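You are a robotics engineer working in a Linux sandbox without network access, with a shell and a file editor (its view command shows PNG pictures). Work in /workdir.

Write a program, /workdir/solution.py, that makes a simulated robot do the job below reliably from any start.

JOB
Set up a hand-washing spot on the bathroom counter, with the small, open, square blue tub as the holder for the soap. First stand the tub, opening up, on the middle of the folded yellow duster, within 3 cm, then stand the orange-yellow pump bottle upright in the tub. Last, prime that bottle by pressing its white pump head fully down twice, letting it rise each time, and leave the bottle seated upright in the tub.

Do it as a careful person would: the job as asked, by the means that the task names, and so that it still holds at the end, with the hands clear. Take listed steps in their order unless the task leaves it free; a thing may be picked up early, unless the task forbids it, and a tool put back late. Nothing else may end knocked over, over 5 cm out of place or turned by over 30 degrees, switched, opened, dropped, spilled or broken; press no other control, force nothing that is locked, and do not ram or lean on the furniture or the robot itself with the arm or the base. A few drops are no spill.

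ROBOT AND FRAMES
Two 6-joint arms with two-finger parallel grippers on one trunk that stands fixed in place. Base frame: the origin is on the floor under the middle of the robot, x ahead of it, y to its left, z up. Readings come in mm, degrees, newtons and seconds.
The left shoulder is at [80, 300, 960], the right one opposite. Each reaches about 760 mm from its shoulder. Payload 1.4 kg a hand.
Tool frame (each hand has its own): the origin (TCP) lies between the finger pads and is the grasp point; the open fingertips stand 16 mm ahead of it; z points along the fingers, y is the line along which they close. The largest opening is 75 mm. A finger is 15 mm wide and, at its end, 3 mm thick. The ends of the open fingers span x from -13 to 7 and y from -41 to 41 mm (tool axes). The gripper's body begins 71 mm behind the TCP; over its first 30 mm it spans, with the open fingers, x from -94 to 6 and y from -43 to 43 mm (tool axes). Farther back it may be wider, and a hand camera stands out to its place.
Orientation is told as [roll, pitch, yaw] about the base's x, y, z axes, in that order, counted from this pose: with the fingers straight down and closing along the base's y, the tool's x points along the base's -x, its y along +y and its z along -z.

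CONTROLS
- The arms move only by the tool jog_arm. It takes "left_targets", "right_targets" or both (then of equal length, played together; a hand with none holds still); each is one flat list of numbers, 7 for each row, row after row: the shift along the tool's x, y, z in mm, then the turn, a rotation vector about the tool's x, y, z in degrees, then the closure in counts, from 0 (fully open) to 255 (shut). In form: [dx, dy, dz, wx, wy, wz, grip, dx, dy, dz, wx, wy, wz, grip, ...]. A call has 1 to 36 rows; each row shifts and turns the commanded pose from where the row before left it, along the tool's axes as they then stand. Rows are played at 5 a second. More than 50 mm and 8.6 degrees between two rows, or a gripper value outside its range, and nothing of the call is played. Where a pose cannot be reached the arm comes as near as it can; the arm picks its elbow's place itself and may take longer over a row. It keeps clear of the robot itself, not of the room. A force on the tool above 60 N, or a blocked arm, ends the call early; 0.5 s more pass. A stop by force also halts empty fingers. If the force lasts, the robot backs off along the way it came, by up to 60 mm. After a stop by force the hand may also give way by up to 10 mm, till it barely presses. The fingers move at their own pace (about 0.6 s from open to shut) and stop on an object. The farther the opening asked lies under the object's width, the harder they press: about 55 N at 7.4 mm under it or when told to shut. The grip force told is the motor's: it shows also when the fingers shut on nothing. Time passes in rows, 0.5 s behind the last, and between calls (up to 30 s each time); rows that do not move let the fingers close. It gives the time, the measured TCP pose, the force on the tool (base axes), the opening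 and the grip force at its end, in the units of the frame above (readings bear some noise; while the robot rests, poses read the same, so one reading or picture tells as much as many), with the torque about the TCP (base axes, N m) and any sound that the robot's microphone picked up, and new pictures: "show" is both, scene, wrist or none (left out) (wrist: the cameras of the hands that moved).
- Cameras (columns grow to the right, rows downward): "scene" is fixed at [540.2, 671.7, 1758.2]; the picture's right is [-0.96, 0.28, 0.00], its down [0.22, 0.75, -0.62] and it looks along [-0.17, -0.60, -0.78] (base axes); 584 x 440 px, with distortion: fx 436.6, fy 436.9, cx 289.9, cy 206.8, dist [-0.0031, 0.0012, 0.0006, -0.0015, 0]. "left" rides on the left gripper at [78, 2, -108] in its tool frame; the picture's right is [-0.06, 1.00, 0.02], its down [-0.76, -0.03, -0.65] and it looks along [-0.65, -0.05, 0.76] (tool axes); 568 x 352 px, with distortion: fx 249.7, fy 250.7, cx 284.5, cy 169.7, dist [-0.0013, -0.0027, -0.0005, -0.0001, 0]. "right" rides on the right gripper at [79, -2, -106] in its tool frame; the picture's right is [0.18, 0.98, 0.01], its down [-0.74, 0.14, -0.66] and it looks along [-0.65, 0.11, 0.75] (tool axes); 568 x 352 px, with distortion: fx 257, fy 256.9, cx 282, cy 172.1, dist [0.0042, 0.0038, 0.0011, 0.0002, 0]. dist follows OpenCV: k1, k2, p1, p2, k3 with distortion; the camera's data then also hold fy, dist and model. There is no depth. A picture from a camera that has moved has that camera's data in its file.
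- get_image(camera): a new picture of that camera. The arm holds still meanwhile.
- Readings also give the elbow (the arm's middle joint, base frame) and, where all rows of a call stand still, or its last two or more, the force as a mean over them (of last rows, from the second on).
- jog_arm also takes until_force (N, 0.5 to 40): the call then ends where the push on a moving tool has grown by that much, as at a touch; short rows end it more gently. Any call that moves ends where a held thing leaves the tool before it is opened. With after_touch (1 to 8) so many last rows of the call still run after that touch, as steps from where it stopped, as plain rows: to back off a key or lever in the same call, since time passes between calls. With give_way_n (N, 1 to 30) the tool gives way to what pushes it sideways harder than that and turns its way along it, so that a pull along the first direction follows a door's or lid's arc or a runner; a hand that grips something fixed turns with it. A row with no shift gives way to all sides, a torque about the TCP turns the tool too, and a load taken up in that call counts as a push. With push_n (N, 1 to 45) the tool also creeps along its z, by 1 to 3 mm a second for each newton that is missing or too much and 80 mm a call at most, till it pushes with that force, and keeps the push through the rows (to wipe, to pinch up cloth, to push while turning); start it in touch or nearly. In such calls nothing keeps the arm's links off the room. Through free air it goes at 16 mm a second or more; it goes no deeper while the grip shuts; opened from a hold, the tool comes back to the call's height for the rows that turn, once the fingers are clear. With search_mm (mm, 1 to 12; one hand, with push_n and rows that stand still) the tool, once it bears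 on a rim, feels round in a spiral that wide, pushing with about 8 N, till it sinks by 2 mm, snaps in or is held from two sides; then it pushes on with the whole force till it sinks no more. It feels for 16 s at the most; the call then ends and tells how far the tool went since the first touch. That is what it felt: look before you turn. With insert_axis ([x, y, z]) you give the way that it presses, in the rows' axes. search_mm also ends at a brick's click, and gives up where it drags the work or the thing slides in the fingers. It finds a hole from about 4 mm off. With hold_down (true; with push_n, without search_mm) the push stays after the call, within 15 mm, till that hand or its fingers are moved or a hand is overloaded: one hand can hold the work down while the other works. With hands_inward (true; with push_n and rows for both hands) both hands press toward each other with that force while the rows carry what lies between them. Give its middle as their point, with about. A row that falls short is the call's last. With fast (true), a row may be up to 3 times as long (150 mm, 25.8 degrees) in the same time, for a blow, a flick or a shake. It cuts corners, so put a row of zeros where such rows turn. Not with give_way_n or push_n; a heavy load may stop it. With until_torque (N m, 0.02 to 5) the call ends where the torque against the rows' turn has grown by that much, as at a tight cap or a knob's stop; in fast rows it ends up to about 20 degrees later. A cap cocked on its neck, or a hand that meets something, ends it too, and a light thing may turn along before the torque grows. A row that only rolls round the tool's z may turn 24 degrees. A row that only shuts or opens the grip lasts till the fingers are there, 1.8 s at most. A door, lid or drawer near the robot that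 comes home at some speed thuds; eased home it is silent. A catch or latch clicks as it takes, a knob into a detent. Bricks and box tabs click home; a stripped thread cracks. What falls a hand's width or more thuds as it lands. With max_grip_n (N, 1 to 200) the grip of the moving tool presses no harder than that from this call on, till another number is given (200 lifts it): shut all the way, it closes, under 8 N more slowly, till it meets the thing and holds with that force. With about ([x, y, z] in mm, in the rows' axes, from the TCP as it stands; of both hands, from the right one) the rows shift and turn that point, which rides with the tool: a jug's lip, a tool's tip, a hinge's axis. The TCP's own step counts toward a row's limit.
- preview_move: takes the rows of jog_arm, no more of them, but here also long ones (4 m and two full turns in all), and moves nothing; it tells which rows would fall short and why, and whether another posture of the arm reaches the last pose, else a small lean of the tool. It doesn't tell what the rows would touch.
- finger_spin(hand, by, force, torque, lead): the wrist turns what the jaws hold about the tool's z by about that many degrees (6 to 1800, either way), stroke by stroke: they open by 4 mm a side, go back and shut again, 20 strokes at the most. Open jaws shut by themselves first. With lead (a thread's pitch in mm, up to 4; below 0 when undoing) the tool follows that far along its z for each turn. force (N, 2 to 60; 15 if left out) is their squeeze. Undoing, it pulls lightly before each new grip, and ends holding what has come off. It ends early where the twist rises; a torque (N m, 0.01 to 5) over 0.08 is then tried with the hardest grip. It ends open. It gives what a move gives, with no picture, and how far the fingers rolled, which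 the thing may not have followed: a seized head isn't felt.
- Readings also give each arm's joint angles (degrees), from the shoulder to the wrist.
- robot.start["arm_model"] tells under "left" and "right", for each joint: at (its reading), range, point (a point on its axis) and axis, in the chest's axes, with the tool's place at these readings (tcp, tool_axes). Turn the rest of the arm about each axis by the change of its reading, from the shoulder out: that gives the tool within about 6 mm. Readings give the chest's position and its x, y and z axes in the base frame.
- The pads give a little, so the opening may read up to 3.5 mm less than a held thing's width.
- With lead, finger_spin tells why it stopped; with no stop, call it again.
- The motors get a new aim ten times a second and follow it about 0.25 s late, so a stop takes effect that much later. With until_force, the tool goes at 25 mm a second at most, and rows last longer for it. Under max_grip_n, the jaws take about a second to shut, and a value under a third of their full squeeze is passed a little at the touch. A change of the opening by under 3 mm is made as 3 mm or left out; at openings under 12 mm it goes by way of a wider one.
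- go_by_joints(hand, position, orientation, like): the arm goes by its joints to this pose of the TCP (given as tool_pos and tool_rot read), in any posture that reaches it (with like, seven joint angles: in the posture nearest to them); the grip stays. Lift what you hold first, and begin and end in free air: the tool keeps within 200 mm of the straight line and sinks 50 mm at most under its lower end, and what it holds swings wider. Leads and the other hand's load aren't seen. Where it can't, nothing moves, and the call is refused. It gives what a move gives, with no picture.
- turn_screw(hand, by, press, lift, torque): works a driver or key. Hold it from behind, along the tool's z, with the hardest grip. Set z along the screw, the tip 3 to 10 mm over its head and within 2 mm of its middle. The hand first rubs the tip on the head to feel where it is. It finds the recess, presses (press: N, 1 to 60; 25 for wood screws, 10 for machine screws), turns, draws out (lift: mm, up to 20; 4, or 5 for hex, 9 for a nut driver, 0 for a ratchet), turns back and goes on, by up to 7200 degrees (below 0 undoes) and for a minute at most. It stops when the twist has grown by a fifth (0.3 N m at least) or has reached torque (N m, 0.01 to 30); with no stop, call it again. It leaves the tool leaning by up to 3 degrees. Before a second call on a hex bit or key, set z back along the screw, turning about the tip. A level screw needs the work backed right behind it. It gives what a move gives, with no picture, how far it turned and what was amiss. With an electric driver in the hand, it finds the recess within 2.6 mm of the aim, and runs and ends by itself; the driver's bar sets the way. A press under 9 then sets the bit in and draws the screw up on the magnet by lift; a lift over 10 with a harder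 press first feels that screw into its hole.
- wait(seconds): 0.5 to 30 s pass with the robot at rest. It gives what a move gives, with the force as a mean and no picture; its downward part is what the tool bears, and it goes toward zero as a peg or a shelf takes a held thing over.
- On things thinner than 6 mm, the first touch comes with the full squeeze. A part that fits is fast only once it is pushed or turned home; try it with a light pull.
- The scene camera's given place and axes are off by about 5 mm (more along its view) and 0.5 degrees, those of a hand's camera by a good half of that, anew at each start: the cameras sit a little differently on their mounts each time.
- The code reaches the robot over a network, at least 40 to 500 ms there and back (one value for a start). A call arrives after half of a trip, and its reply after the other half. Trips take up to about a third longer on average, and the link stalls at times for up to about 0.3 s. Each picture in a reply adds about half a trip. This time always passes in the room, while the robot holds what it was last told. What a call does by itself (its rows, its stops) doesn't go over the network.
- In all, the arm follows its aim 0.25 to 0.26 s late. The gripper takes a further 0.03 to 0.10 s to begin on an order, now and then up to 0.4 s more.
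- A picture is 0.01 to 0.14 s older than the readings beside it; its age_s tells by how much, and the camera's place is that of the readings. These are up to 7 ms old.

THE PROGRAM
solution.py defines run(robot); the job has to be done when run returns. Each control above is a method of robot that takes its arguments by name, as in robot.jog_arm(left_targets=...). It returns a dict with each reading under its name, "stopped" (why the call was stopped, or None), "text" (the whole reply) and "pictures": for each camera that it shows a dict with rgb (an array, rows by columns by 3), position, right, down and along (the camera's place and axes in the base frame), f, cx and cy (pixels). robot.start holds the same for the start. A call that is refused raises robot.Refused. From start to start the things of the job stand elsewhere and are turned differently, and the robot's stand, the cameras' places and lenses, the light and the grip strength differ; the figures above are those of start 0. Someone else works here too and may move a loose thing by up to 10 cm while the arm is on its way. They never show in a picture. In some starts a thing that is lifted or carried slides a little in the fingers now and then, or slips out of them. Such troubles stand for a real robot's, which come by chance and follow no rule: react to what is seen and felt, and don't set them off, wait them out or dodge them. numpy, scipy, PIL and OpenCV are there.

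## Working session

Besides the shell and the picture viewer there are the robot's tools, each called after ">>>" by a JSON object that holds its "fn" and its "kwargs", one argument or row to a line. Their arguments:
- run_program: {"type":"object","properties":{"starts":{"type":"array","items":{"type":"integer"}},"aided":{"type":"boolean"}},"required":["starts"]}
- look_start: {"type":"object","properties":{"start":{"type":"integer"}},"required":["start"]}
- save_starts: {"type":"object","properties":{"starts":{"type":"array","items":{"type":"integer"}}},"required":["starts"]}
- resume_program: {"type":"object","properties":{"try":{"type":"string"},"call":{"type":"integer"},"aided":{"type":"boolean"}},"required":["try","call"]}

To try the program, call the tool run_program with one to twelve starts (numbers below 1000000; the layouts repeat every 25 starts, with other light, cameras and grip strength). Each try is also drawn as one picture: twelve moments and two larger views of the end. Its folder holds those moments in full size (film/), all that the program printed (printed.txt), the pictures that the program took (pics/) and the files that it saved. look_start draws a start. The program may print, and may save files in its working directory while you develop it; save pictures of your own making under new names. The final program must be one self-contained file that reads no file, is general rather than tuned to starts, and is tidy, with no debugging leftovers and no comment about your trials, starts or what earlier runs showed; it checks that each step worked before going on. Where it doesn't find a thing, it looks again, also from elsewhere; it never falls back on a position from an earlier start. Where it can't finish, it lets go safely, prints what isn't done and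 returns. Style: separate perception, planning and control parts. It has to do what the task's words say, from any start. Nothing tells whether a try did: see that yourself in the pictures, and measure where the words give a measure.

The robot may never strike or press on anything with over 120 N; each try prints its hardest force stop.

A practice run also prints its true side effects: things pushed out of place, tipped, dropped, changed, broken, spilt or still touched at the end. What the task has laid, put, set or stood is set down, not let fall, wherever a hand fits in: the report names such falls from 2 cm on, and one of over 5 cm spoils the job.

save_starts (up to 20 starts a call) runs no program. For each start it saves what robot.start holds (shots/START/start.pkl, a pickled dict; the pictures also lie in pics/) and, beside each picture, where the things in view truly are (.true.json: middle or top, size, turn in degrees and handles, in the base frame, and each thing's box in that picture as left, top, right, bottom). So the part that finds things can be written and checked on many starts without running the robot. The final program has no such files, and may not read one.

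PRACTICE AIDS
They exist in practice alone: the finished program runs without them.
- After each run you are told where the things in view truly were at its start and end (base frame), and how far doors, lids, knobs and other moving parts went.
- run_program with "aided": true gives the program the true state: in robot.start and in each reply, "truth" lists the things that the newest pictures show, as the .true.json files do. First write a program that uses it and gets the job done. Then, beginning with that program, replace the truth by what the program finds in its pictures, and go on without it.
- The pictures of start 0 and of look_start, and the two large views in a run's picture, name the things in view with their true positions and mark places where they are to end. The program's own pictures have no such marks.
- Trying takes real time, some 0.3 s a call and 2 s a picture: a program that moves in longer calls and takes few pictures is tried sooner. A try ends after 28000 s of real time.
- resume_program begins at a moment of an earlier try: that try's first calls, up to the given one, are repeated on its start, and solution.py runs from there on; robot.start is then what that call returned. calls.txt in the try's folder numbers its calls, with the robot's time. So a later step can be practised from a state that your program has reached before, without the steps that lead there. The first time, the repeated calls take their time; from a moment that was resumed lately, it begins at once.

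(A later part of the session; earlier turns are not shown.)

```bash
cd /workdir/dev; wc -l *.py; cat p0_head.py p1_perception.py
```

```text
   60 base.py
   22 cm.py
   24 col.py
   21 e1.py
   33 e2.py
   10 ed.py
   15 mont.py
   29 ov.py
  105 p0_head.py
  500 p1_perception.py
  279 p2_planning.py
  179 p3_control.py
   15 st.py
   72 t1.py
   43 t2.py
   11 t3.py
   17 t4.py
   25 t5.py
    8 t6.py
   18 t7.py
   51 tail.py
 1537 total
"""Set up a hand-washing spot: tub on the duster, pump bottle in the tub, pump primed twice.

Lengths are in mm, angles in degrees and forces in N, all in the robot's base frame.
"""
import itertools

import cv2
import numpy as np
from scipy.spatial import cKDTree
from scipy.spatial.transform import Rotation

SIDES = ("left", "right")
UP = np.array([0.0, 0.0, 1.0])
FINGERS_DOWN = np.diag([-1.0, 1.0, -1.0])


class Trouble(Exception):
    """A step did not work."""


# ======================================================================================
# Geometry
# ======================================================================================

def turn(vector):
    """Rotation matrix of a rotation vector."""
    return cv2.Rodrigues(np.radians(np.asarray(vector, float)))[0]


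def turn_vector(matrix):
    return Rotation.from_matrix(matrix).as_rotvec(degrees=True)


def heading(angle):
    """Level unit vector at this angle from the x axis."""
    return np.array([np.cos(np.radians(angle)), np.sin(np.radians(angle)), 0.0])


def bearing(vector):
    return float(np.degrees(np.arctan2(vector[1], vector[0])))


def level(vector):
    return np.array([vector[0], vector[1], 0.0])


def length(vector):
    return float(np.linalg.norm(vector))


def wrap(angle, period=360.0):
    return (angle + period / 2) % period - period / 2


def ramp(value, low, high):
    return np.clip((value - low) / (high - low), 0, 1)


class Pose:
    """A place and an orientation; `a @ b` chains poses, `pose(points)` maps points."""

    def __init__(self, pos=(0, 0, 0), rot=np.eye(3)):
        self.pos, self.rot = np.array(pos, float), np.array(rot, float)

    def __matmul__(self, other):
        return Pose(self(other.pos), self.rot @ other.rot)

    def __call__(self, points):
        return np.asarray(points, float) @ self.rot.T + self.pos

    def inverse(self):
        return Pose(-self.rot.T @ self.pos, self.rot.T)

    def shifted(self, shift):
        return Pose(self.pos + shift, self.rot)

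    def stepped(self, step):
        """Shifted by step[:3] and turned about its own place by step[3:6], in base axes."""
        return Pose(self.pos + step[:3], turn(step[3:6]) @ self.rot)

    def step_to(self, other):
        return np.r_[other.pos - self.pos, turn_vector(other.rot @ self.rot.T)]

    def lean(self):
        """Angle between the pose's z axis and the vertical."""
        return float(np.degrees(np.arccos(np.clip(self.rot[2, 2], -1, 1))))


def attitude(azimuth, tilt):
    """Tool orientation with the fingers raised from straight down by tilt, toward azimuth."""
    return turn([0, 0, azimuth]) @ turn([0, -tilt, 0]) @ FINGERS_DOWN


def tool_reading(reply, side):
    angles = Rotation.from_euler("xyz", reply[side + "_tool_rot"], degrees=True)
    return Pose(reply[side + "_tool_pos"], angles.as_matrix() @ FINGERS_DOWN)


def carry_over(origin, point):
    """Matrix that tells how a small step of a body about origin moves its pose at point."""
    matrix = np.eye(6)
    matrix[:3, 3:] = np.radians(np.cross(np.eye(3), point - origin).T)
    return matrix


# ======================================================================================
# Perception
# ======================================================================================

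# Nominal shapes; the actual size and proportions are estimated from the pictures.
TUB_HALF, TUB_HEIGHT, TUB_WALL, TUB_FLOOR = 47.3, 55.0, 3.0, 4.0
DUSTER_HALF, DUSTER_HEIGHT = 97.5, 19.0
BOTTLE_RADIUS, BOTTLE_SHOULDER, PUMP_TOP, PUMP_STROKE = 27.5, 121.0, 170.0, 12.0
BOTTLE_PROFILE = ((0, 0.9), (4, 0.97), (10, 1), (102, 1), (108, 0.93), (113, 0.83),
                  (117, 0.68), (BOTTLE_SHOULDER, 0.45))


def slab_points(half, height, chamfer):
    ticks = np.linspace(chamfer - half, half - chamfer, 9)
    return np.array([point for tick in ticks for side in (-half, half) for z in (0, height)
                     for point in ((tick, side, z), (side, tick, z))])


def lathe_points(radius, profile):
    return np.array([radius * share * heading(angle) + z * UP
                     for z, share in profile for angle in range(0, 360, 12)])


def sample(image, pixels):
    pixels = pixels.astype(np.float32)
    return cv2.remap(image, pixels[..., 0], pixels[..., 1], cv2.INTER_LINEAR,
                     borderMode=cv2.BORDER_REPLICATE)


def inner_depth(mask):
    """Each pixel's distance from the edge of the mask."""
    return cv2.distanceTransform(np.pad(np.uint8(mask), 1), cv2.DIST_L2, 5)[1:-1, 1:-1].copy()


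class View:
    """One picture: its lens, and for each thing a map of how well the pixels match its colour."""

    def __init__(self, picture):
        axes = np.array([picture["right"], picture["down"], picture["along"]]).T
        self.told = Pose(picture["position"], Rotation.from_matrix(axes).as_matrix())
        self.pose = self.told
        self.focal = np.array([picture["f"], picture.get("fy", picture["f"])])
        self.centre = np.array([picture["cx"], picture["cy"]])
        self.distortion = picture.get("dist", np.zeros(5))
        self.rgb = np.asarray(picture["rgb"], np.float32)
        self.size = np.array(self.rgb.shape[1::-1])

        logs = np.log(cv2.GaussianBlur(self.rgb, (0, 0), 0.7) + 8)
        red, blue, light = logs[..., 0] - logs[..., 1], logs[..., 2] - logs[..., 1], logs[..., 1]
        plain = (np.abs(red - 0.13) < 0.2) & (np.abs(blue + 0.13) < 0.2)
        plain |= not plain.any()
        plain &= light >= np.percentile(light[plain], 60)
        red, blue, light = (c - np.median(c[plain]) for c in (red, blue, light))
        hue = np.degrees(np.arctan2(red, -blue))
        self.hue, self.tint, self.light = hue, np.hypot(red, blue), light
        self.colour = {
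            "tub": ramp(blue - red, 0.2, 0.5) * ramp(-red, 0.06, 0.16) * ramp(blue + red, -0.25, -0.12),
            "bottle": ramp(red - blue, 0.2, 0.55) * ramp(hue, 8, 15),
            "duster": ramp(-blue, 0.15, 0.5) * ramp(hue, 22, 15),
        }
        grey = ramp(np.hypot(red + 0.07, blue - 0.1), 0.3, 0.2) * ramp(self.colour["tub"], 0.7, 0.4)
        self.gripper = grey * ramp(-light, 0.55, 0.8)
        self.white = grey * ramp(blue - red + 0.2 * np.maximum(light, 0), 0.03, 0.09)

    def project(self, points):
        local = self.pose.inverse()(points)
        x, y = (local[:, :2] / np.maximum(local[:, 2:], 1.0)).T
        k1, k2, p1, p2, k3 = self.distortion
        r2 = np.minimum(x * x + y * y, 3.0)
        gain = 1 + r2 * (k1 + r2 * (k2 + r2 * k3)) + np.clip(2 * (p1 * y + p2 * x), -0.05, 0.05)
        return np.c_[x * gain + p2 * r2, y * gain + p1 * r2] * self.focal + self.centre

    def inside(self, pixels, border=4):
        return np.all((pixels > border) & (pixels < self.size - 1 - border), axis=-1)

    def silhouette(self, points):
        """Those points, in order, that form the outline of their convex hull."""
        local = self.pose.inverse()(points)
        ahead = local[:, 2] > 20
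        if ahead.sum() < 4:
            return points[:0]
        flat = (local[ahead, :2] / local[ahead, 2:]).astype(np.float32)
        return points[ahead][cv2.convexHull(flat, returnPoints=False).ravel()]

    def cover(self, points, grow=0):
        """Mask of the pixels that a convex body covers."""
        mask = np.zeros(self.rgb.shape[:2], np.float32)
        corners = self.silhouette(points)
        if len(corners):
            polygon = np.int32(np.clip(self.project(corners), -1e4, 1e4).round())
            cv2.fillPoly(mask, [polygon], 1)
            cv2.polylines(mask, [polygon], True, 1, 2 * grow + 1)
        return mask

    def outline(self, points, count=100):
        """Evenly spread points of a convex body's outline, with their pixels and outward normals."""
        corners = self.silhouette(points)
        if len(corners) < 3:
            return points[:0], np.zeros((0, 2)), np.zeros((0, 2))
        loop = np.r_[corners, corners[:1]]
        local = self.pose.inverse()(loop)
        way = np.r_[0, np.cumsum(np.linalg.norm(np.diff(local[:, :2] / local[:, 2:], axis=0), axis=1))]
        weighted = np.c_[loop, np.ones(len(loop))] / local[:, 2:]

        def at(places):
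            mixed = np.stack([np.interp(places, way, column) for column in weighted.T], axis=1)
            return mixed[:, :3] / mixed[:, 3:]

        spacing = min(way[-1] / count, 0.03)
        places = np.arange(spacing / 2, way[-1] - 1e-4, spacing)
        spots = at(places)
        pixels = self.project(spots)
        tangent = self.project(at(places + 1e-4)) - pixels
        normals = tangent[:, ::-1] * [1, -1] / (np.linalg.norm(tangent, axis=1, keepdims=True) + 1e-12)
        keep = self.inside(pixels)
        return spots[keep], pixels[keep], normals[keep]

    def find_edges(self, name, pixels, normals, reach):
        """Along each normal, the place where the thing's colour ends, and whether there is one."""
        offsets = np.arange(-reach - 4, reach + 5)
        profile = sample(self.colour[name], pixels[:, None] + normals[:, None] * offsets[:, None])
        drop = cv2.filter2D(profile, -1, np.array([[1, 1, 1, 1, 0, -1, -1, -1, -1]]) / 4)[:, 4:-4]
        offsets = offsets[4:-4]
        best = np.argmax(drop - 0.1 * np.abs(offsets) / reach, axis=1)
        edges = pixels + normals * offsets[best][:, None]

        colours = sample(self.rgb, edges[:, None] + normals[:, None] * np.arange(-3, 3.1, 0.5)[:, None])
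        outer = colours[:, -2:].mean(1)
        contrast = colours[:, :2].mean(1) - outer
        share = np.einsum("ijk,ik->ij", colours - outer[:, None], contrast)
        share = np.clip(share / (contrast ** 2 + 1).sum(1, keepdims=True), 0, 1)
        edges = edges + normals * 6.5 * (share.mean(1, keepdims=True) - 0.45)
        return edges, (drop[np.arange(len(best)), best] > 0.3) & self.inside(edges)

    def patches(self, name):
        """Middles and radii of the largest discs that fit into a thing's colour."""
        mask = cv2.morphologyEx(np.uint8(self.colour[name] > 0.5), cv2.MORPH_CLOSE, np.ones((5, 5), np.uint8))
        depth = inner_depth(mask)
        for _ in range(14):
            _, radius, _, middle = cv2.minMaxLoc(depth)
            if radius < 3:
                return
            yield np.array(middle), radius
            cv2.circle(depth, middle, int(1.3 * radius), 0, -1)

    def fingertip(self, guess, span=24):
        """Pixel of the dark fingertip that points up the picture near guess, or None."""
        corner = np.int32(guess.round()) - span
        if not self.inside(guess, span + 1):
            return None
        patch = self.rgb[corner[1]:corner[1] + 2 * span, corner[0]:corner[0] + 2 * span].mean(2)
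        patch = cv2.resize(patch, None, fx=4, fy=4, interpolation=cv2.INTER_CUBIC)
        mask = np.uint8(patch < np.mean(np.percentile(patch, (8, 55))))
        mask = cv2.morphologyEx(mask, cv2.MORPH_OPEN, cv2.getStructuringElement(cv2.MORPH_ELLIPSE, (17, 17)))
        count, labels, stats, _ = cv2.connectedComponentsWithStats(mask)
        if count < 2:
            return None
        rows, columns = np.nonzero(labels == 1 + np.argmax(stats[1:, cv2.CC_STAT_AREA]))
        tip = corner + (np.array([columns[rows < rows.min() + 8].mean(), rows.min()]) - 1.5) / 4
        return tip if length(tip - guess) < 0.8 * span else None


def mount_error(view, mount, opening):
    """How far a hand camera sits from its told mount, judged by the fingertips, or None."""
    view.pose = mount
    tips = np.array([[6.5, sign * (opening / 2 + 1.5), 16.0] for sign in (-1, 1)])
    expected = view.project(tips)
    found = [view.fingertip(pixel) for pixel in expected]
    if any(tip is None for tip in found):
        return None
    slope = np.array([(view.project(tips - axis) - expected).ravel() for axis in np.eye(3)]).T
    miss = (np.array(found) - expected).ravel()
    shift = np.linalg.solve(slope.T @ slope + 0.05 * np.eye(3), slope.T @ miss)
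    return shift if length(slope @ shift - miss) < 2 and length(shift) < 14 else None


class Thing:
    """A convex body. Its pose is that of the middle of its foot; stretch is in percent
    (overall size, and the two ways in which its plan can be oblong)."""

    def __init__(self, name, points, stretch_spread, yaw_spread):
        self.name, self.points = name, points
        self.stretch_spread, self.yaw_spread = np.array(stretch_spread), yaw_spread
        self.pose, self.stretch = Pose(), np.zeros(3)
        self.found = False
        self.seen_by = set()
        self.holder = self.in_hand = None

    def matrix(self, step):
        size, along, across = (self.stretch + step[6:]) / 100
        shape = (1 + size) * np.array([[1 + along, across, 0], [across, 1 - along, 0], [0, 0, 1]])
        return turn(step[3:6]) @ self.pose.rot @ shape

    def body(self, step=np.zeros(9), points=None):
        """Points of the nominal shape in the base frame, after a step of pose and stretch."""
        points = self.points if points is None else np.asarray(points, float)
        return points @ self.matrix(step).T + self.pose.pos + step[:3]

    def plain(self, step, spots):
        """Which of these spots on the body are sure to show the thing's colour."""
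        return np.ones(len(spots), bool)

    def likeness(self, view, step):
        """From 0 to 1: how well the picture agrees in more than outline and colour."""
        return 1.0

    def nominal(self, step, spots):
        return np.linalg.solve(self.matrix(step), (spots - self.pose.pos - step[:3]).T).T

    def pixel_slopes(self, view, step, spots):
        """How the pixels of these spots on the body move with each entry of the step."""
        local = self.nominal(step, spots)
        moved = np.concatenate([self.body(step + 0.01 * axis, local) for axis in np.eye(9)])
        return (view.project(moved).reshape(9, -1, 2) - view.project(spots)) / 0.01


class Bottle(Thing):
    """The body has a white label low down and a white collar and pump on top."""

    def plain(self, step, spots):
        height = self.nominal(step, spots)[:, 2]
        return (height > 36) & (height < 114)

    def likeness(self, view, step):
        def along_axis(image, heights, unseen_value):
            pixels = view.project(self.body(step, np.outer(heights, UP)))[None]
            unseen = (sample(view.gripper, pixels) > 0.4) | ~view.inside(pixels)
            return np.where(unseen, unseen_value, sample(image, pixels)).mean()

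        top = along_axis(view.white, (128, 131, 135, 161, 165, 168), 0.5)
        orange = along_axis(ramp(view.hue, 6, 20), range(60, 105, 3), 0.8)
        foot = along_axis(np.maximum.reduce([view.white, view.colour["bottle"], view.colour["tub"]]),
                          range(0, 40, 4), 0.8)
        return float((0.3 + 0.7 * top) * orange * (0.3 + 0.7 * foot))


class Sighting:
    """The fit of a thing's outline to one picture, begun at a step from its expected state."""

    def __init__(self, view, thing, hidden, prior, step, reaches):
        self.step, self.share, self.matches, self.likeness = step, 0.0, 0, 0.0
        for reach in reaches:
            spots, pixels, normals = view.outline(thing.body(self.step))
            if len(spots) < 15:
                return
            edges, good = view.find_edges(thing.name, pixels, normals, reach)
            beside = normals[:, None] * np.array([-1, 2, 4])[:, None]
            plain = thing.plain(self.step, spots)
            good &= (sample(hidden, edges[:, None] + beside).max(1) < 0.4) & (plain | (reach <= 5))
            if good.sum() < 12:
                return
            miss = ((edges - pixels) * normals).sum(1)[good]
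            slopes = np.einsum("kij,ij->ik", thing.pixel_slopes(view, self.step, spots[good]), normals[good])
            blur = max(0.8, reach / 4)
            weights = 0.25 / blur ** 2 / (1 + (miss / blur) ** 2)
            self.information = slopes.T * weights @ slopes
            self.pull = self.information @ self.step + slopes.T * weights @ miss
            self.step = np.linalg.solve(self.information + prior, self.pull)
        in_sight = good | (plain & (sample(hidden, pixels[:, None] + beside).max(1) < 0.4))
        self.edges = edges[good]
        self.matches = int((np.abs(miss) < 1.5).sum())
        area = view.cover(thing.body(self.step)) * (hidden < 0.4)
        filled = (area * (view.colour[thing.name] > 0.3)).sum() / (area.sum() + 1)
        self.share = min(self.matches / in_sight.sum(), 1.6 * filled)
        self.likeness = thing.likeness(view, self.step)

    def merit(self):
        return np.sqrt(self.matches) * self.share * (0.1 + self.likeness)

    def convincing(self):
        return self.matches >= 22 and self.share >= 0.5


class Clutter:
    """A height map of whatever else stands on the counter, carved down by every view."""

    CELL = 8.0

    def __init__(self):
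        x, y = np.meshgrid(np.arange(420, 820, self.CELL), np.arange(-560, 560, self.CELL))
        self.ground = np.stack([x, y, 0 * x], axis=-1)
        self.height = np.full(x.shape, np.inf)
        self.tree = None

    def carve(self, view, counter, things):
        known = np.maximum.reduce([view.gripper] + [view.cover(thing.body(), 3) for thing in things])
        occupied = np.maximum(ramp(view.tint, 0.1, 0.18), known)
        heights = np.arange(4, 130, self.CELL)
        points = (self.ground.reshape(-1, 1, 3) + np.outer(counter + heights, UP)).reshape(-1, 3)
        pixels = view.project(points).reshape(-1, len(heights), 2)
        solid = (sample(occupied, pixels) > 0.5) | ~view.inside(pixels)
        height = np.cumprod(solid, axis=1).sum(1) * self.CELL
        ahead = view.pose.inverse()(points[::len(heights)])[:, 2] > 20
        seen = ahead & view.inside(pixels[:, 0]) & (sample(known, pixels[:, :1])[:, 0] < 0.3)
        self.height = np.minimum(self.height, np.where(seen, height, np.inf).reshape(self.height.shape))
        self.tree = None

    def distance(self, points, counter):
        if self.tree is None:
            height = np.float32(np.where(np.isfinite(self.height), self.height, 0))
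            height = cv2.morphologyEx(height, cv2.MORPH_OPEN, cv2.getStructuringElement(cv2.MORPH_CROSS, (3, 3)))
            layers = [self.ground[height > z] + z * UP for z in np.arange(4, 130, self.CELL)]
            self.tree = cKDTree(np.concatenate(layers + [-1e4 * UP[None]]))
        return self.tree.query(points - counter * UP, distance_upper_bound=90)[0] - self.CELL / 2


class World:
    """A Kalman filter over the counter's height, the things, and the errors of the scene
    camera's and the hands' told poses. Estimating them together keeps each hand accurate
    relative to what its own camera sees."""

    def __init__(self, start):
        self.tub = Thing("tub", slab_points(TUB_HALF, TUB_HEIGHT, 0.5), (1.5, 5, 0.05), 30)
        self.bottle = Bottle("bottle", lathe_points(BOTTLE_RADIUS, BOTTLE_PROFILE), (1.5, 6, 6), 0.1)
        self.duster = Thing("duster", slab_points(DUSTER_HALF, DUSTER_HEIGHT, 4), (2, 1.5, 0.5), 30)
        self.things = (self.duster, self.tub, self.bottle)
        spreads = {"counter": [40], "scene": [5, 5, 10, 0.5, 0.5, 0.5]}
        spreads.update({side: [6, 6, 6, 3, 3, 3] for side in SIDES})
        spreads.update({thing.name: [0] * 6 + list(thing.stretch_spread) for thing in self.things})
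        ends = np.cumsum([len(spread) for spread in spreads.values()])
        self.index = {name: np.arange(end - len(spreads[name]), end) for name, end in zip(spreads, ends)}
        self.covariance = np.diag(np.concatenate(list(spreads.values())) ** 2.0)

        self.told = {side: tool_reading(start, side) for side in SIDES}
        self.error = {name: Pose() for name in ("scene",) + SIDES}
        self.mount = {"scene": Pose()}
        self.mount_errors = {side: [] for side in SIDES}
        self.opening = {side: start[side + "_width"] for side in SIDES}
        for side in SIDES:
            self.true_up_mount(side, View(start["pictures"][side]))
        self.views = {}
        self.clutter = Clutter()
        self.counter = start["chest position"][2] - 80.0
        for thing in self.things:
            thing.pose = Pose([500, 0, self.counter])
            self.rest(thing, 0, 300)
            self.loosen(thing)

    def tool(self, side):
        """Where the hand truly is."""
        return self.told[side] @ self.error[side]

    def true_up_mount(self, side, view):
        mount, errors = self.told[side].inverse() @ view.told, self.mount_errors[side]
        if len(errors) < 5 and self.opening[side] > 70:
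            error = mount_error(view, mount, self.opening[side])
            errors += [] if error is None else [error]
        self.mount[side] = mount.shifted(np.median(errors, axis=0)) if errors else mount

    def tie(self, thing, rows, spread):
        """Make the uncertainty of a thing's pose that of rows @ state, plus its own spread."""
        index = self.index[thing.name][:6]
        change = np.eye(len(self.covariance))
        change[index] = rows
        self.covariance = change @ self.covariance @ change.T
        self.covariance[index, index] += np.square(spread)

    def rest(self, thing, height, spread):
        """The thing stands upright, this high above the counter and within spread of its place."""
        thing.holder = None
        thing.pose = Pose(level(thing.pose.pos) + (self.counter + height) * UP,
                          turn([0, 0, bearing(thing.pose.rot[:, 0])]))
        rows = np.zeros((6, len(self.covariance)))
        rows[[0, 1, 5], self.index[thing.name][[0, 1, 5]]] = 1
        rows[2, self.index["counter"]] = 1
        sink, lean = (2.5, 1.5) if height else (0.5, 0.2)
        self.tie(thing, rows, [spread, spread, sink, lean, lean, 0.1 * thing.yaw_spread])

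    def hold(self, thing, side):
        thing.holder, thing.in_hand = side, self.tool(side).inverse() @ thing.pose

    def upset(self, thing):
        """Variances by which a thing may have been moved, or have slid in the hand, unnoticed."""
        if thing.holder:
            return np.square([10, 10, 10, 10, 10, 0.1 * thing.yaw_spread, 0, 0, 0])
        return np.square([60, 60, 0, 0, 0, thing.yaw_spread, 0, *thing.stretch_spread[1:]])

    def loosen(self, thing):
        index = self.index[thing.name]
        self.covariance[index, index] += self.upset(thing)

    def frame_rows(self, name, point):
        """How the state's errors move something at point that rides on a hand or the scene camera."""
        rows = np.zeros((6, len(self.covariance)))
        rows[:, self.index[name]] = (carry_over(self.tool(name).pos, point)
                                     @ np.kron(np.eye(2), self.told[name].rot))
        return rows

    def follow(self, reply):
        """Take in the hands' readings; their errors drift as the posture changes."""
        for side in SIDES:
            told = tool_reading(reply, side)
            step = self.told[side].step_to(told)
            way = (length(step[:3]) + 3 * length(step[3:])) / 100
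            index = self.index[side]
            self.covariance[index, index] += way * np.square([2, 2, 2, 0.4, 0.4, 0.4])
            self.told[side], self.opening[side] = told, reply[side + "_width"]
        for thing in self.things:
            if thing.holder:
                thing.pose = self.tool(thing.holder) @ thing.in_hand
                self.tie(thing, self.frame_rows(thing.holder, thing.pose.pos),
                         [2, 2, 2, 1.5, 1.5, 0.05 * thing.yaw_spread])

    def observe(self, pictures):
        """Take in pictures of one moment, the scene camera's first."""
        for thing in self.things:
            thing.seen_by = set()
        for name in ("scene",) + SIDES:
            if name not in pictures:
                continue
            view = self.views[name] = View(pictures[name])
            if name == "scene":
                self.told[name] = view.told
            else:
                self.true_up_mount(name, view)
            for thing in self.things:
                view.pose = self.tool(name) @ self.mount[name]
                if self.locate(thing, name, view):
                    thing.found = True
                    thing.seen_by.add(name)
            view.pose = self.tool(name) @ self.mount[name]
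        for thing in self.things:
            if thing.holder:
                self.hold(thing, thing.holder)

    def map_clutter(self):
        """Draw the clutter map afresh from each camera's newest picture."""
        self.clutter = Clutter()
        for view in self.views.values():
            self.clutter.carve(view, self.counter, [thing for thing in self.things if thing.found])

    def hidden(self, thing, view):
        """Where the thing's outline may be covered by a gripper or another thing."""
        mask = view.gripper
        for other in (self.tub, self.bottle):
            if other is not thing and other.found:
                mask = np.maximum(mask, view.cover(other.body(), 2) * (view.colour[thing.name] < 0.5))
        return mask

    def seeds(self, thing, view, spread):
        """Steps that would put the thing on a patch of its colour, somewhere within reach."""
        middle = thing.points.mean(0, keepdims=True)
        for pixel, radius in view.patches(thing.name):
            step = np.zeros(9)
            for _ in range(4):
                spot = thing.body(step, middle)
                slopes = thing.pixel_slopes(view, step, spot)[:, 0].T
                gain = spread @ slopes.T @ np.linalg.inv(slopes @ spread @ slopes.T + 25 * np.eye(2))
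                step = gain @ (pixel - view.project(spot)[0] + slopes @ step)
            x, y, _ = thing.pose.pos + step[:3]
            if step @ np.linalg.solve(spread, step) > 25 or not (250 < x < 760 and abs(y) < 560):
                continue
            if 0.4 < radius / (inner_depth(view.cover(thing.body(step))).max() + 0.1) < 1.7:
                for yaw in (0, 30, -30) if thing.yaw_spread > 1 and not thing.holder else (0,):
                    yield step + yaw * np.eye(9)[5]

    def locate(self, thing, camera, view):
        """Find the thing in the view and correct the state by it; tells whether it was seen."""
        rows = np.zeros((9, len(self.covariance)))
        rows[:, self.index[thing.name]] = np.eye(9)
        rows[:6] -= self.frame_rows(camera, thing.pose.pos)
        model_error = np.diag(np.square([0.6, 0.6, 0.6, 0.4, 0.4, 0.4, 0.5, 0.7, 0.7]))
        tight = rows @ self.covariance @ rows.T + model_error
        loose = tight + np.diag(self.upset(thing))
        hidden = self.hidden(thing, view)

        def fit(spread, step, reaches):
            return Sighting(view, thing, hidden, np.linalg.inv(spread), step, reaches)

        def evidence(spread):
            return best.pull @ np.linalg.solve(best.information + np.linalg.inv(spread), best.pull)

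        wide = (12, 12, 8, 5, 3, 3) if camera == "scene" else (30, 20, 12, 8, 5, 3, 3)
        fits = [fit(tight, np.zeros(9), reaches) for reaches in (wide, wide[-3:])] if thing.found else []
        if not any(found.convincing() and found.share > 0.75 for found in fits):
            far = [fit(loose, step, wide) for step in self.seeds(thing, view, loose)]
            fits += [found for found in far if found.matches >= 40 and found.likeness > 0.4]
        best = max(fits, key=Sighting.merit, default=None)
        if best is None or not best.convincing():
            return False
        spread = tight
        if evidence(loose) - evidence(tight) > 16:
            self.loosen(thing)
            spread = loose
        remaining = np.linalg.inv(best.information + np.linalg.inv(spread))
        gain = np.linalg.solve(spread, rows @ self.covariance).T
        self.covariance = self.covariance - gain @ (spread - remaining) @ gain.T
        self.correct(gain @ remaining @ best.pull)
        return True

    def correct(self, change):
        self.covariance = (self.covariance + self.covariance.T) / 2
        self.counter += change[self.index["counter"]].item()
        for name, error in self.error.items():
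            self.error[name] = error.stepped(change[self.index[name]])
        for thing in self.things:
            step = change[self.index[thing.name]]
            thing.pose, thing.stretch = thing.pose.stepped(step), thing.stretch + step[6:]
```

```bash
cd /workdir/dev; cat p2_planning.py
```

```text
# ======================================================================================
# Planning
# ======================================================================================

WIDE_OPEN, WALL_OPENING = 75.0, 34.0
WALL_GRIP_HEIGHT, BOTTLE_GRIP_HEIGHT = 37.0, 86.0


class Kinematics:
    """One arm's joint model, as told at the start."""

    JOINTS = [0, 1, 3, 4, 5, 6]
    LEAST_ELBOW_BEND = 33.0

    def __init__(self, start, side):
        model = start["arm_model"][side]
        chest = Pose(start["chest position"], np.array(start["chest axes"]).T)
        self.home = np.array(model["at"])[self.JOINTS]
        self.low, self.high = (np.array(model["range"])[self.JOINTS] + [4, -4]).T
        self.low[2] = self.LEAST_ELBOW_BEND
        self.points = chest(np.array(model["point"])[self.JOINTS])
        axes = np.array(model["axis"])[self.JOINTS] @ chest.rot.T
        self.axes = axes / np.linalg.norm(axes, axis=1, keepdims=True)
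        self.tool = chest @ Pose(model["tcp"], Rotation.from_matrix(np.array(model["tool_axes"]).T).as_matrix())

    def forward(self, joints):
        """The tool's pose, and how it steps per degree of each joint."""
        link, points, axes = Pose(), [], []
        for point, axis, angle in zip(self.points, self.axes, joints - self.home):
            points.append(link(point))
            axes.append(link.rot @ axis)
            rotation = turn(axis * angle)
            link = link @ Pose(point - rotation @ point, rotation)
        tool = link @ self.tool
        return tool, np.c_[np.radians(np.cross(axes, tool.pos - np.array(points))), axes].T

    def inverse(self, target, guess=None):
        """Joint angles that reach the target, or None."""
        joints = self.home if guess is None else guess
        scale = np.array([1, 1, 1, 4, 4, 4.0])
        for _ in range(16):
            tool, jacobian = self.forward(joints)
            miss, jacobian = scale * tool.step_to(target), scale[:, None] * jacobian
            if length(miss) < 0.5:
                return joints
            change = np.linalg.solve(jacobian.T @ jacobian + 0.02 * np.eye(6), jacobian.T @ miss)
            joints = np.clip(joints + change * min(1, 25 / np.abs(change).max()), self.low, self.high)
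        return None

    def azimuth(self, point):
        return bearing(point - self.points[0])


def hand_spheres(opening):
    """The hand as spheres (x, y, z, radius) in the tool frame: fingers, body, wrist and camera."""
    finger = [(3, 1, 13, 3), (-4, 1, 12, 3), (2, 2, 2, 4), (-7, 2, 0, 4), (1, 4, -12, 5), (-11, 4, -16, 5),
              (0, 7, -28, 7), (-20, 6, -34, 6), (-2, 10, -46, 9), (-30, 8, -50, 8),
              (-3, 11, -64, 10), (-30, 11, -66, 10), (-55, 10, -66, 10), (-80, 10, -70, 10)]
    spheres = [(x, sign * (opening / 2 + y), z, r) for x, y, z, r in finger for sign in (-1, 1)]
    spheres += [(x, y, -86, 15) for x in (-9, -32, -56, -79) for y in (-32, 0, 32)]
    spheres += [(-44, 0, z, 36) for z in (-120, -150, -180)] + [(-60, 0, -215, 50)]
    spheres += [(x, 0, -130, 8) for x in (10, 35, 60)] + [(90, 0, -119, 19)]
    return np.array(spheres, float)


def box_distance(points, half, height):
    beyond = np.abs(points - height / 2 * UP) - [half, half, height / 2]
    return np.linalg.norm(np.maximum(beyond, 0), axis=1) + np.minimum(beyond.max(1), 0)


def cylinder_distance(points, radius, bottom, top):
    beyond = np.c_[np.hypot(points[:, 0], points[:, 1]) - radius,
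                   np.maximum(bottom - points[:, 2], points[:, 2] - top)]
    return np.linalg.norm(np.maximum(beyond, 0), axis=1) + np.minimum(beyond.max(1), 0)


def thing_distance(thing, points):
    """Distance of points from a thing; the pump's nozzle counts as pointing every way."""
    local = thing.nominal(np.zeros(9), points)
    if thing.name == "duster":
        return box_distance(local, DUSTER_HALF, DUSTER_HEIGHT)
    if thing.name == "tub":
        hollow = box_distance(local - TUB_FLOOR * UP, TUB_HALF - TUB_WALL, 500)
        return np.maximum(box_distance(local, TUB_HALF, TUB_HEIGHT), -hollow)
    return np.minimum.reduce([cylinder_distance(local, BOTTLE_RADIUS, 0, BOTTLE_SHOULDER - 4),
                              cylinder_distance(local, 12, 0, PUMP_TOP),
                              cylinder_distance(local, 35, PUMP_TOP - 12, PUMP_TOP)])


def between(start, end, shift=20.0, angle=6.0):
    """Evenly spaced poses on the straight way from start (left out) to end."""
    step = start.step_to(end)
    count = max(1, int(np.ceil(max(length(step[:3]) / shift, length(step[3:]) / angle))))
    return [start.stepped(step * (i + 1) / count) for i in range(count)]


class Grasp:
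    """A way to take a thing: the tub by the middle of a wall, the bottle round its body.
    The hand's poses follow the thing's newest estimate."""

    def __init__(self, thing, side, azimuth, tilt, wall=0):
        self.thing, self.side, self.azimuth, self.tilt, self.wall = thing, side, azimuth, tilt, wall
        self.opening = WALL_OPENING if wall else WIDE_OPEN

    def pose(self):
        thing = self.thing
        if not self.wall:
            return Pose(thing.pose(BOTTLE_GRIP_HEIGHT * UP), attitude(self.azimuth, self.tilt))
        yaw = bearing(thing.pose.rot[:, 0])
        azimuth = self.azimuth + wrap(yaw - self.azimuth, 90)
        spot = (TUB_HALF - TUB_WALL / 2) * heading(azimuth - yaw + 90 * self.wall) + WALL_GRIP_HEIGHT * UP
        return Pose(thing.body(points=spot), attitude(azimuth, self.tilt))

    def approach(self, pose):
        """A look-out pose, a pose just clear of the thing, and pose itself."""
        back = -heading(bearing(pose.rot[:, 1]) - 90)
        offsets = ((70, 75), (12, 48)) if self.wall else ((115, 25), (62, 8))
        return [pose.shifted(away * back + up * UP) for away, up in offsets] + [pose]


class Planner:
    """Chooses grasps, places and routes that the arms reach and that keep clear of things."""

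    def __init__(self, start, world):
        self.world = world
        self.arms = {side: Kinematics(start, side) for side in SIDES}

    def joints(self, side, pose, guess=None):
        return self.arms[side].inverse(pose @ self.world.error[side].inverse(), guess)

    def reaches(self, side, poses):
        joints = None
        for pose in poses:
            joints = self.joints(side, pose, joints)
            if joints is None:
                return False
        return True

    def distance(self, points, ignore=()):
        """Distance of points from the things and the clutter."""
        world = self.world
        gaps = [thing_distance(thing, points) for thing in world.things if thing.found and thing not in ignore]
        return np.minimum.reduce(gaps + [world.clutter.distance(points, world.counter)])

    def clearance(self, side, poses, opening, ignore=()):
        """Least gap that the hand and its load keep at each of these poses."""
        world, spheres = self.world, hand_spheres(opening)
        for thing in world.things:
            if thing.holder == side:
                outer = thing.points[:: max(1, len(thing.points) // 70)]
                load = thing.in_hand(np.r_[outer, outer * [1, 1, 0.5]])
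                spheres, ignore = np.r_[spheres, np.c_[load, np.full(len(load), 3)]], (*ignore, thing)
        points = np.concatenate([pose(spheres[:, :3]) for pose in poses])
        other_hand = world.tool(SIDES[side == "left"])([-30, 0, -90])
        shoulder = self.arms[side].points[1]
        gaps = np.minimum.reduce([self.distance(points, ignore), points[:, 2] - world.counter + 6,
                                  np.linalg.norm(points - other_hand, axis=1) - 125,
                                  (points - shoulder)[:, [0, 2]].max(1) - 60])
        return (gaps.reshape(len(poses), -1) - spheres[:, 3]).min(1)

    def park_pose(self, side):
        """Drawn back to the side, out of the scene camera's way, looking over the counter."""
        sign = 1 if side == "left" else -1
        shoulder = self.arms[side].points[1]
        return Pose(shoulder + [170, sign * 130, 90], attitude(-sign * 25, 22))

    def route(self, side, goal, opening):
        """Via poses, ending with goal, of a short and low way that keeps clear of everything."""
        start = self.world.tool(side)
        loaded = any(thing.holder == side for thing in self.world.things)
        middle = start.stepped(start.step_to(goal) / 2)
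        options = [(0, [goal])]
        for back, up in itertools.product((0, 30, 60, 90, 120, 160), (0, 30, 70, 120, 180)):
            shift, price = np.array([-back, 0, up]), back + (2 if loaded else 0.8) * up
            first, second, third = (pose.shifted(shift) for pose in (start, middle, goal))
            options += [(price + 1, [second, goal]), (1.3 * price + 2, [first, goal]),
                        (1.3 * price + 2, [third, goal]), (1.5 * price + 3, [first, third, goal])]
        at_ends = self.clearance(side, [start, goal], opening)
        best, least = None, np.inf
        for price, vias in sorted(options, key=lambda option: option[0]):
            if price >= least:
                break
            poses = [pose for a, b in zip([start] + vias, vias) for pose in between(a, b)]
            places = np.array([pose.pos for pose in poses])
            wanted = np.minimum.reduce([gap - 2 + 0.2 * np.linalg.norm(places - end.pos, axis=1)
                                        for gap, end in zip(at_ends, (start, goal))])
            gaps = self.clearance(side, poses, opening)
            price += 40 * max(0, (np.minimum(wanted, 24) - gaps).max())
            if price < least and (gaps > np.minimum(wanted - 6, 3)).all() and self.reaches(side, poses):
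                best, least = vias, price
        if best is None:
            raise Trouble(f"no clear way for the {side} hand")
        return best

    def grasps(self, thing, side):
        """Feasible grasps of the thing where it stands, as (price, grasp), cheapest first."""
        radial = self.arms[side].azimuth(thing.pose.pos)
        if thing is self.world.tub:
            along = wrap(bearing(thing.pose.rot[:, 0]) - radial, 90)
            swings = [swing for swing in (along - 90, along, along + 90) if abs(swing) < 65]
            options = [Grasp(thing, side, radial + swing, tilt, wall)
                       for swing in swings for tilt in (25, 35, 43, 50) for wall in (-1, 1)]
        else:
            options = [Grasp(thing, side, radial + swing, 69) for swing in range(-60, 61, 10)]
        priced = []
        for grasp in options:
            poses = grasp.approach(grasp.pose())
            gap = self.clearance(side, poses, grasp.opening, ignore=(thing,)).min()
            if gap > 2 and self.reaches(side, poses + [poses[-1].shifted(self.reserve(thing, radial))]):
                price = 0.3 * abs(grasp.azimuth - radial) + 0.5 * grasp.tilt + 4 * max(0, 25 - gap)
                priced.append((price, grasp))
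        return sorted(priced, key=lambda option: option[0])

    def reserve(self, thing, azimuth):
        """A shift up and outward that the arm must still manage at a grasp or a release."""
        return 12 * heading(azimuth) + (40 if thing is self.world.tub else 80) * UP

    def release_pose(self, in_hand, spot, azimuth):
        """Tool pose, facing azimuth, that stands a thing held like this upright on the spot."""
        hand = in_hand.inverse()
        return Pose(spot, turn([0, 0, azimuth + 90 - bearing(hand.rot[:, 1])])) @ hand

    def release(self, grasp, spot):
        """The cheapest azimuth at which the hand can leave the thing on the spot, as (price, azimuth)."""
        thing, side = grasp.thing, grasp.side
        in_hand = grasp.pose().inverse() @ thing.pose
        radial = self.arms[side].azimuth(spot)
        options = []
        for swing in range(-50, 51, 10):
            poses = grasp.approach(self.release_pose(in_hand, spot, radial + swing))
            gap = self.clearance(side, poses, grasp.opening, ignore=(thing,)).min()
            if gap > 2:
                options.append((0.3 * abs(swing) + 4 * max(0, 20 - gap), radial + swing, poses))
        for price, azimuth, poses in sorted(options, key=lambda option: option[0]):
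            if self.reaches(side, [poses[-1].shifted(self.reserve(thing, radial))] + poses):
                return price, azimuth
        return np.inf, None

    def direct_transfer(self, thing, spot, grasps):
        best = (np.inf, None, None)
        for price, grasp in grasps:
            if price < best[0]:
                more, azimuth = self.release(grasp, spot)
                best = min(best, (price + more, grasp, azimuth), key=lambda option: option[0])
        return best

    def transfer(self, thing, spot):
        """The next leg of bringing the thing to the spot, as (grasp, place, azimuth). The place is
        None for the spot itself, else a free place on the counter where the other hand can take over."""
        grasps = {side: self.grasps(thing, side) for side in SIDES}
        least, grasp, azimuth = self.direct_transfer(thing, spot, grasps["left"] + grasps["right"])
        best = (grasp, None, azimuth)
        taker = min(SIDES, key=lambda side: length(spot - self.arms[side].points[0]))
        for price, place in self.relay_places(thing, spot, taker):
            if price < least:
                more, grasp, azimuth = self.direct_transfer(thing, place, grasps[SIDES[taker == "left"]])
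                if price + more < least:
                    least, best = price, (grasp, place, azimuth)
        if best[0] is None:
            raise Trouble(f"no hand can bring the {thing.name} there")
        return best

    def relay_places(self, thing, spot, taker):
        """Free places between the thing and the spot, hence on the counter, as (price, place)."""
        way = level(spot - thing.pose.pos)
        rim = np.hypot(thing.points[:, 0], thing.points[:, 1]).max()
        shoulder = self.arms[taker].points[0]
        farthest = min(640, length(level(thing.pose.pos - shoulder)) - 25)
        places = []
        for along, behind in itertools.product(np.arange(40, length(way), 20), (-15, 0, 20, 40)):
            place = level(thing.pose.pos) + way * along / length(way) + [behind, 0, self.world.counter]
            gap = self.distance(place + np.outer((5, 30, 55), UP), ignore=(thing,)).min() - rim
            reach = length(level(place - shoulder))
            if gap > 0 and reach < farthest:
                places.append((60 + 2 * max(0, 35 - gap) + 0.5 * max(0, reach - 580) + 0.05 * along
                               + 0.3 * abs(behind), place))
        return sorted(places, key=lambda option: option[0])[:25]
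```

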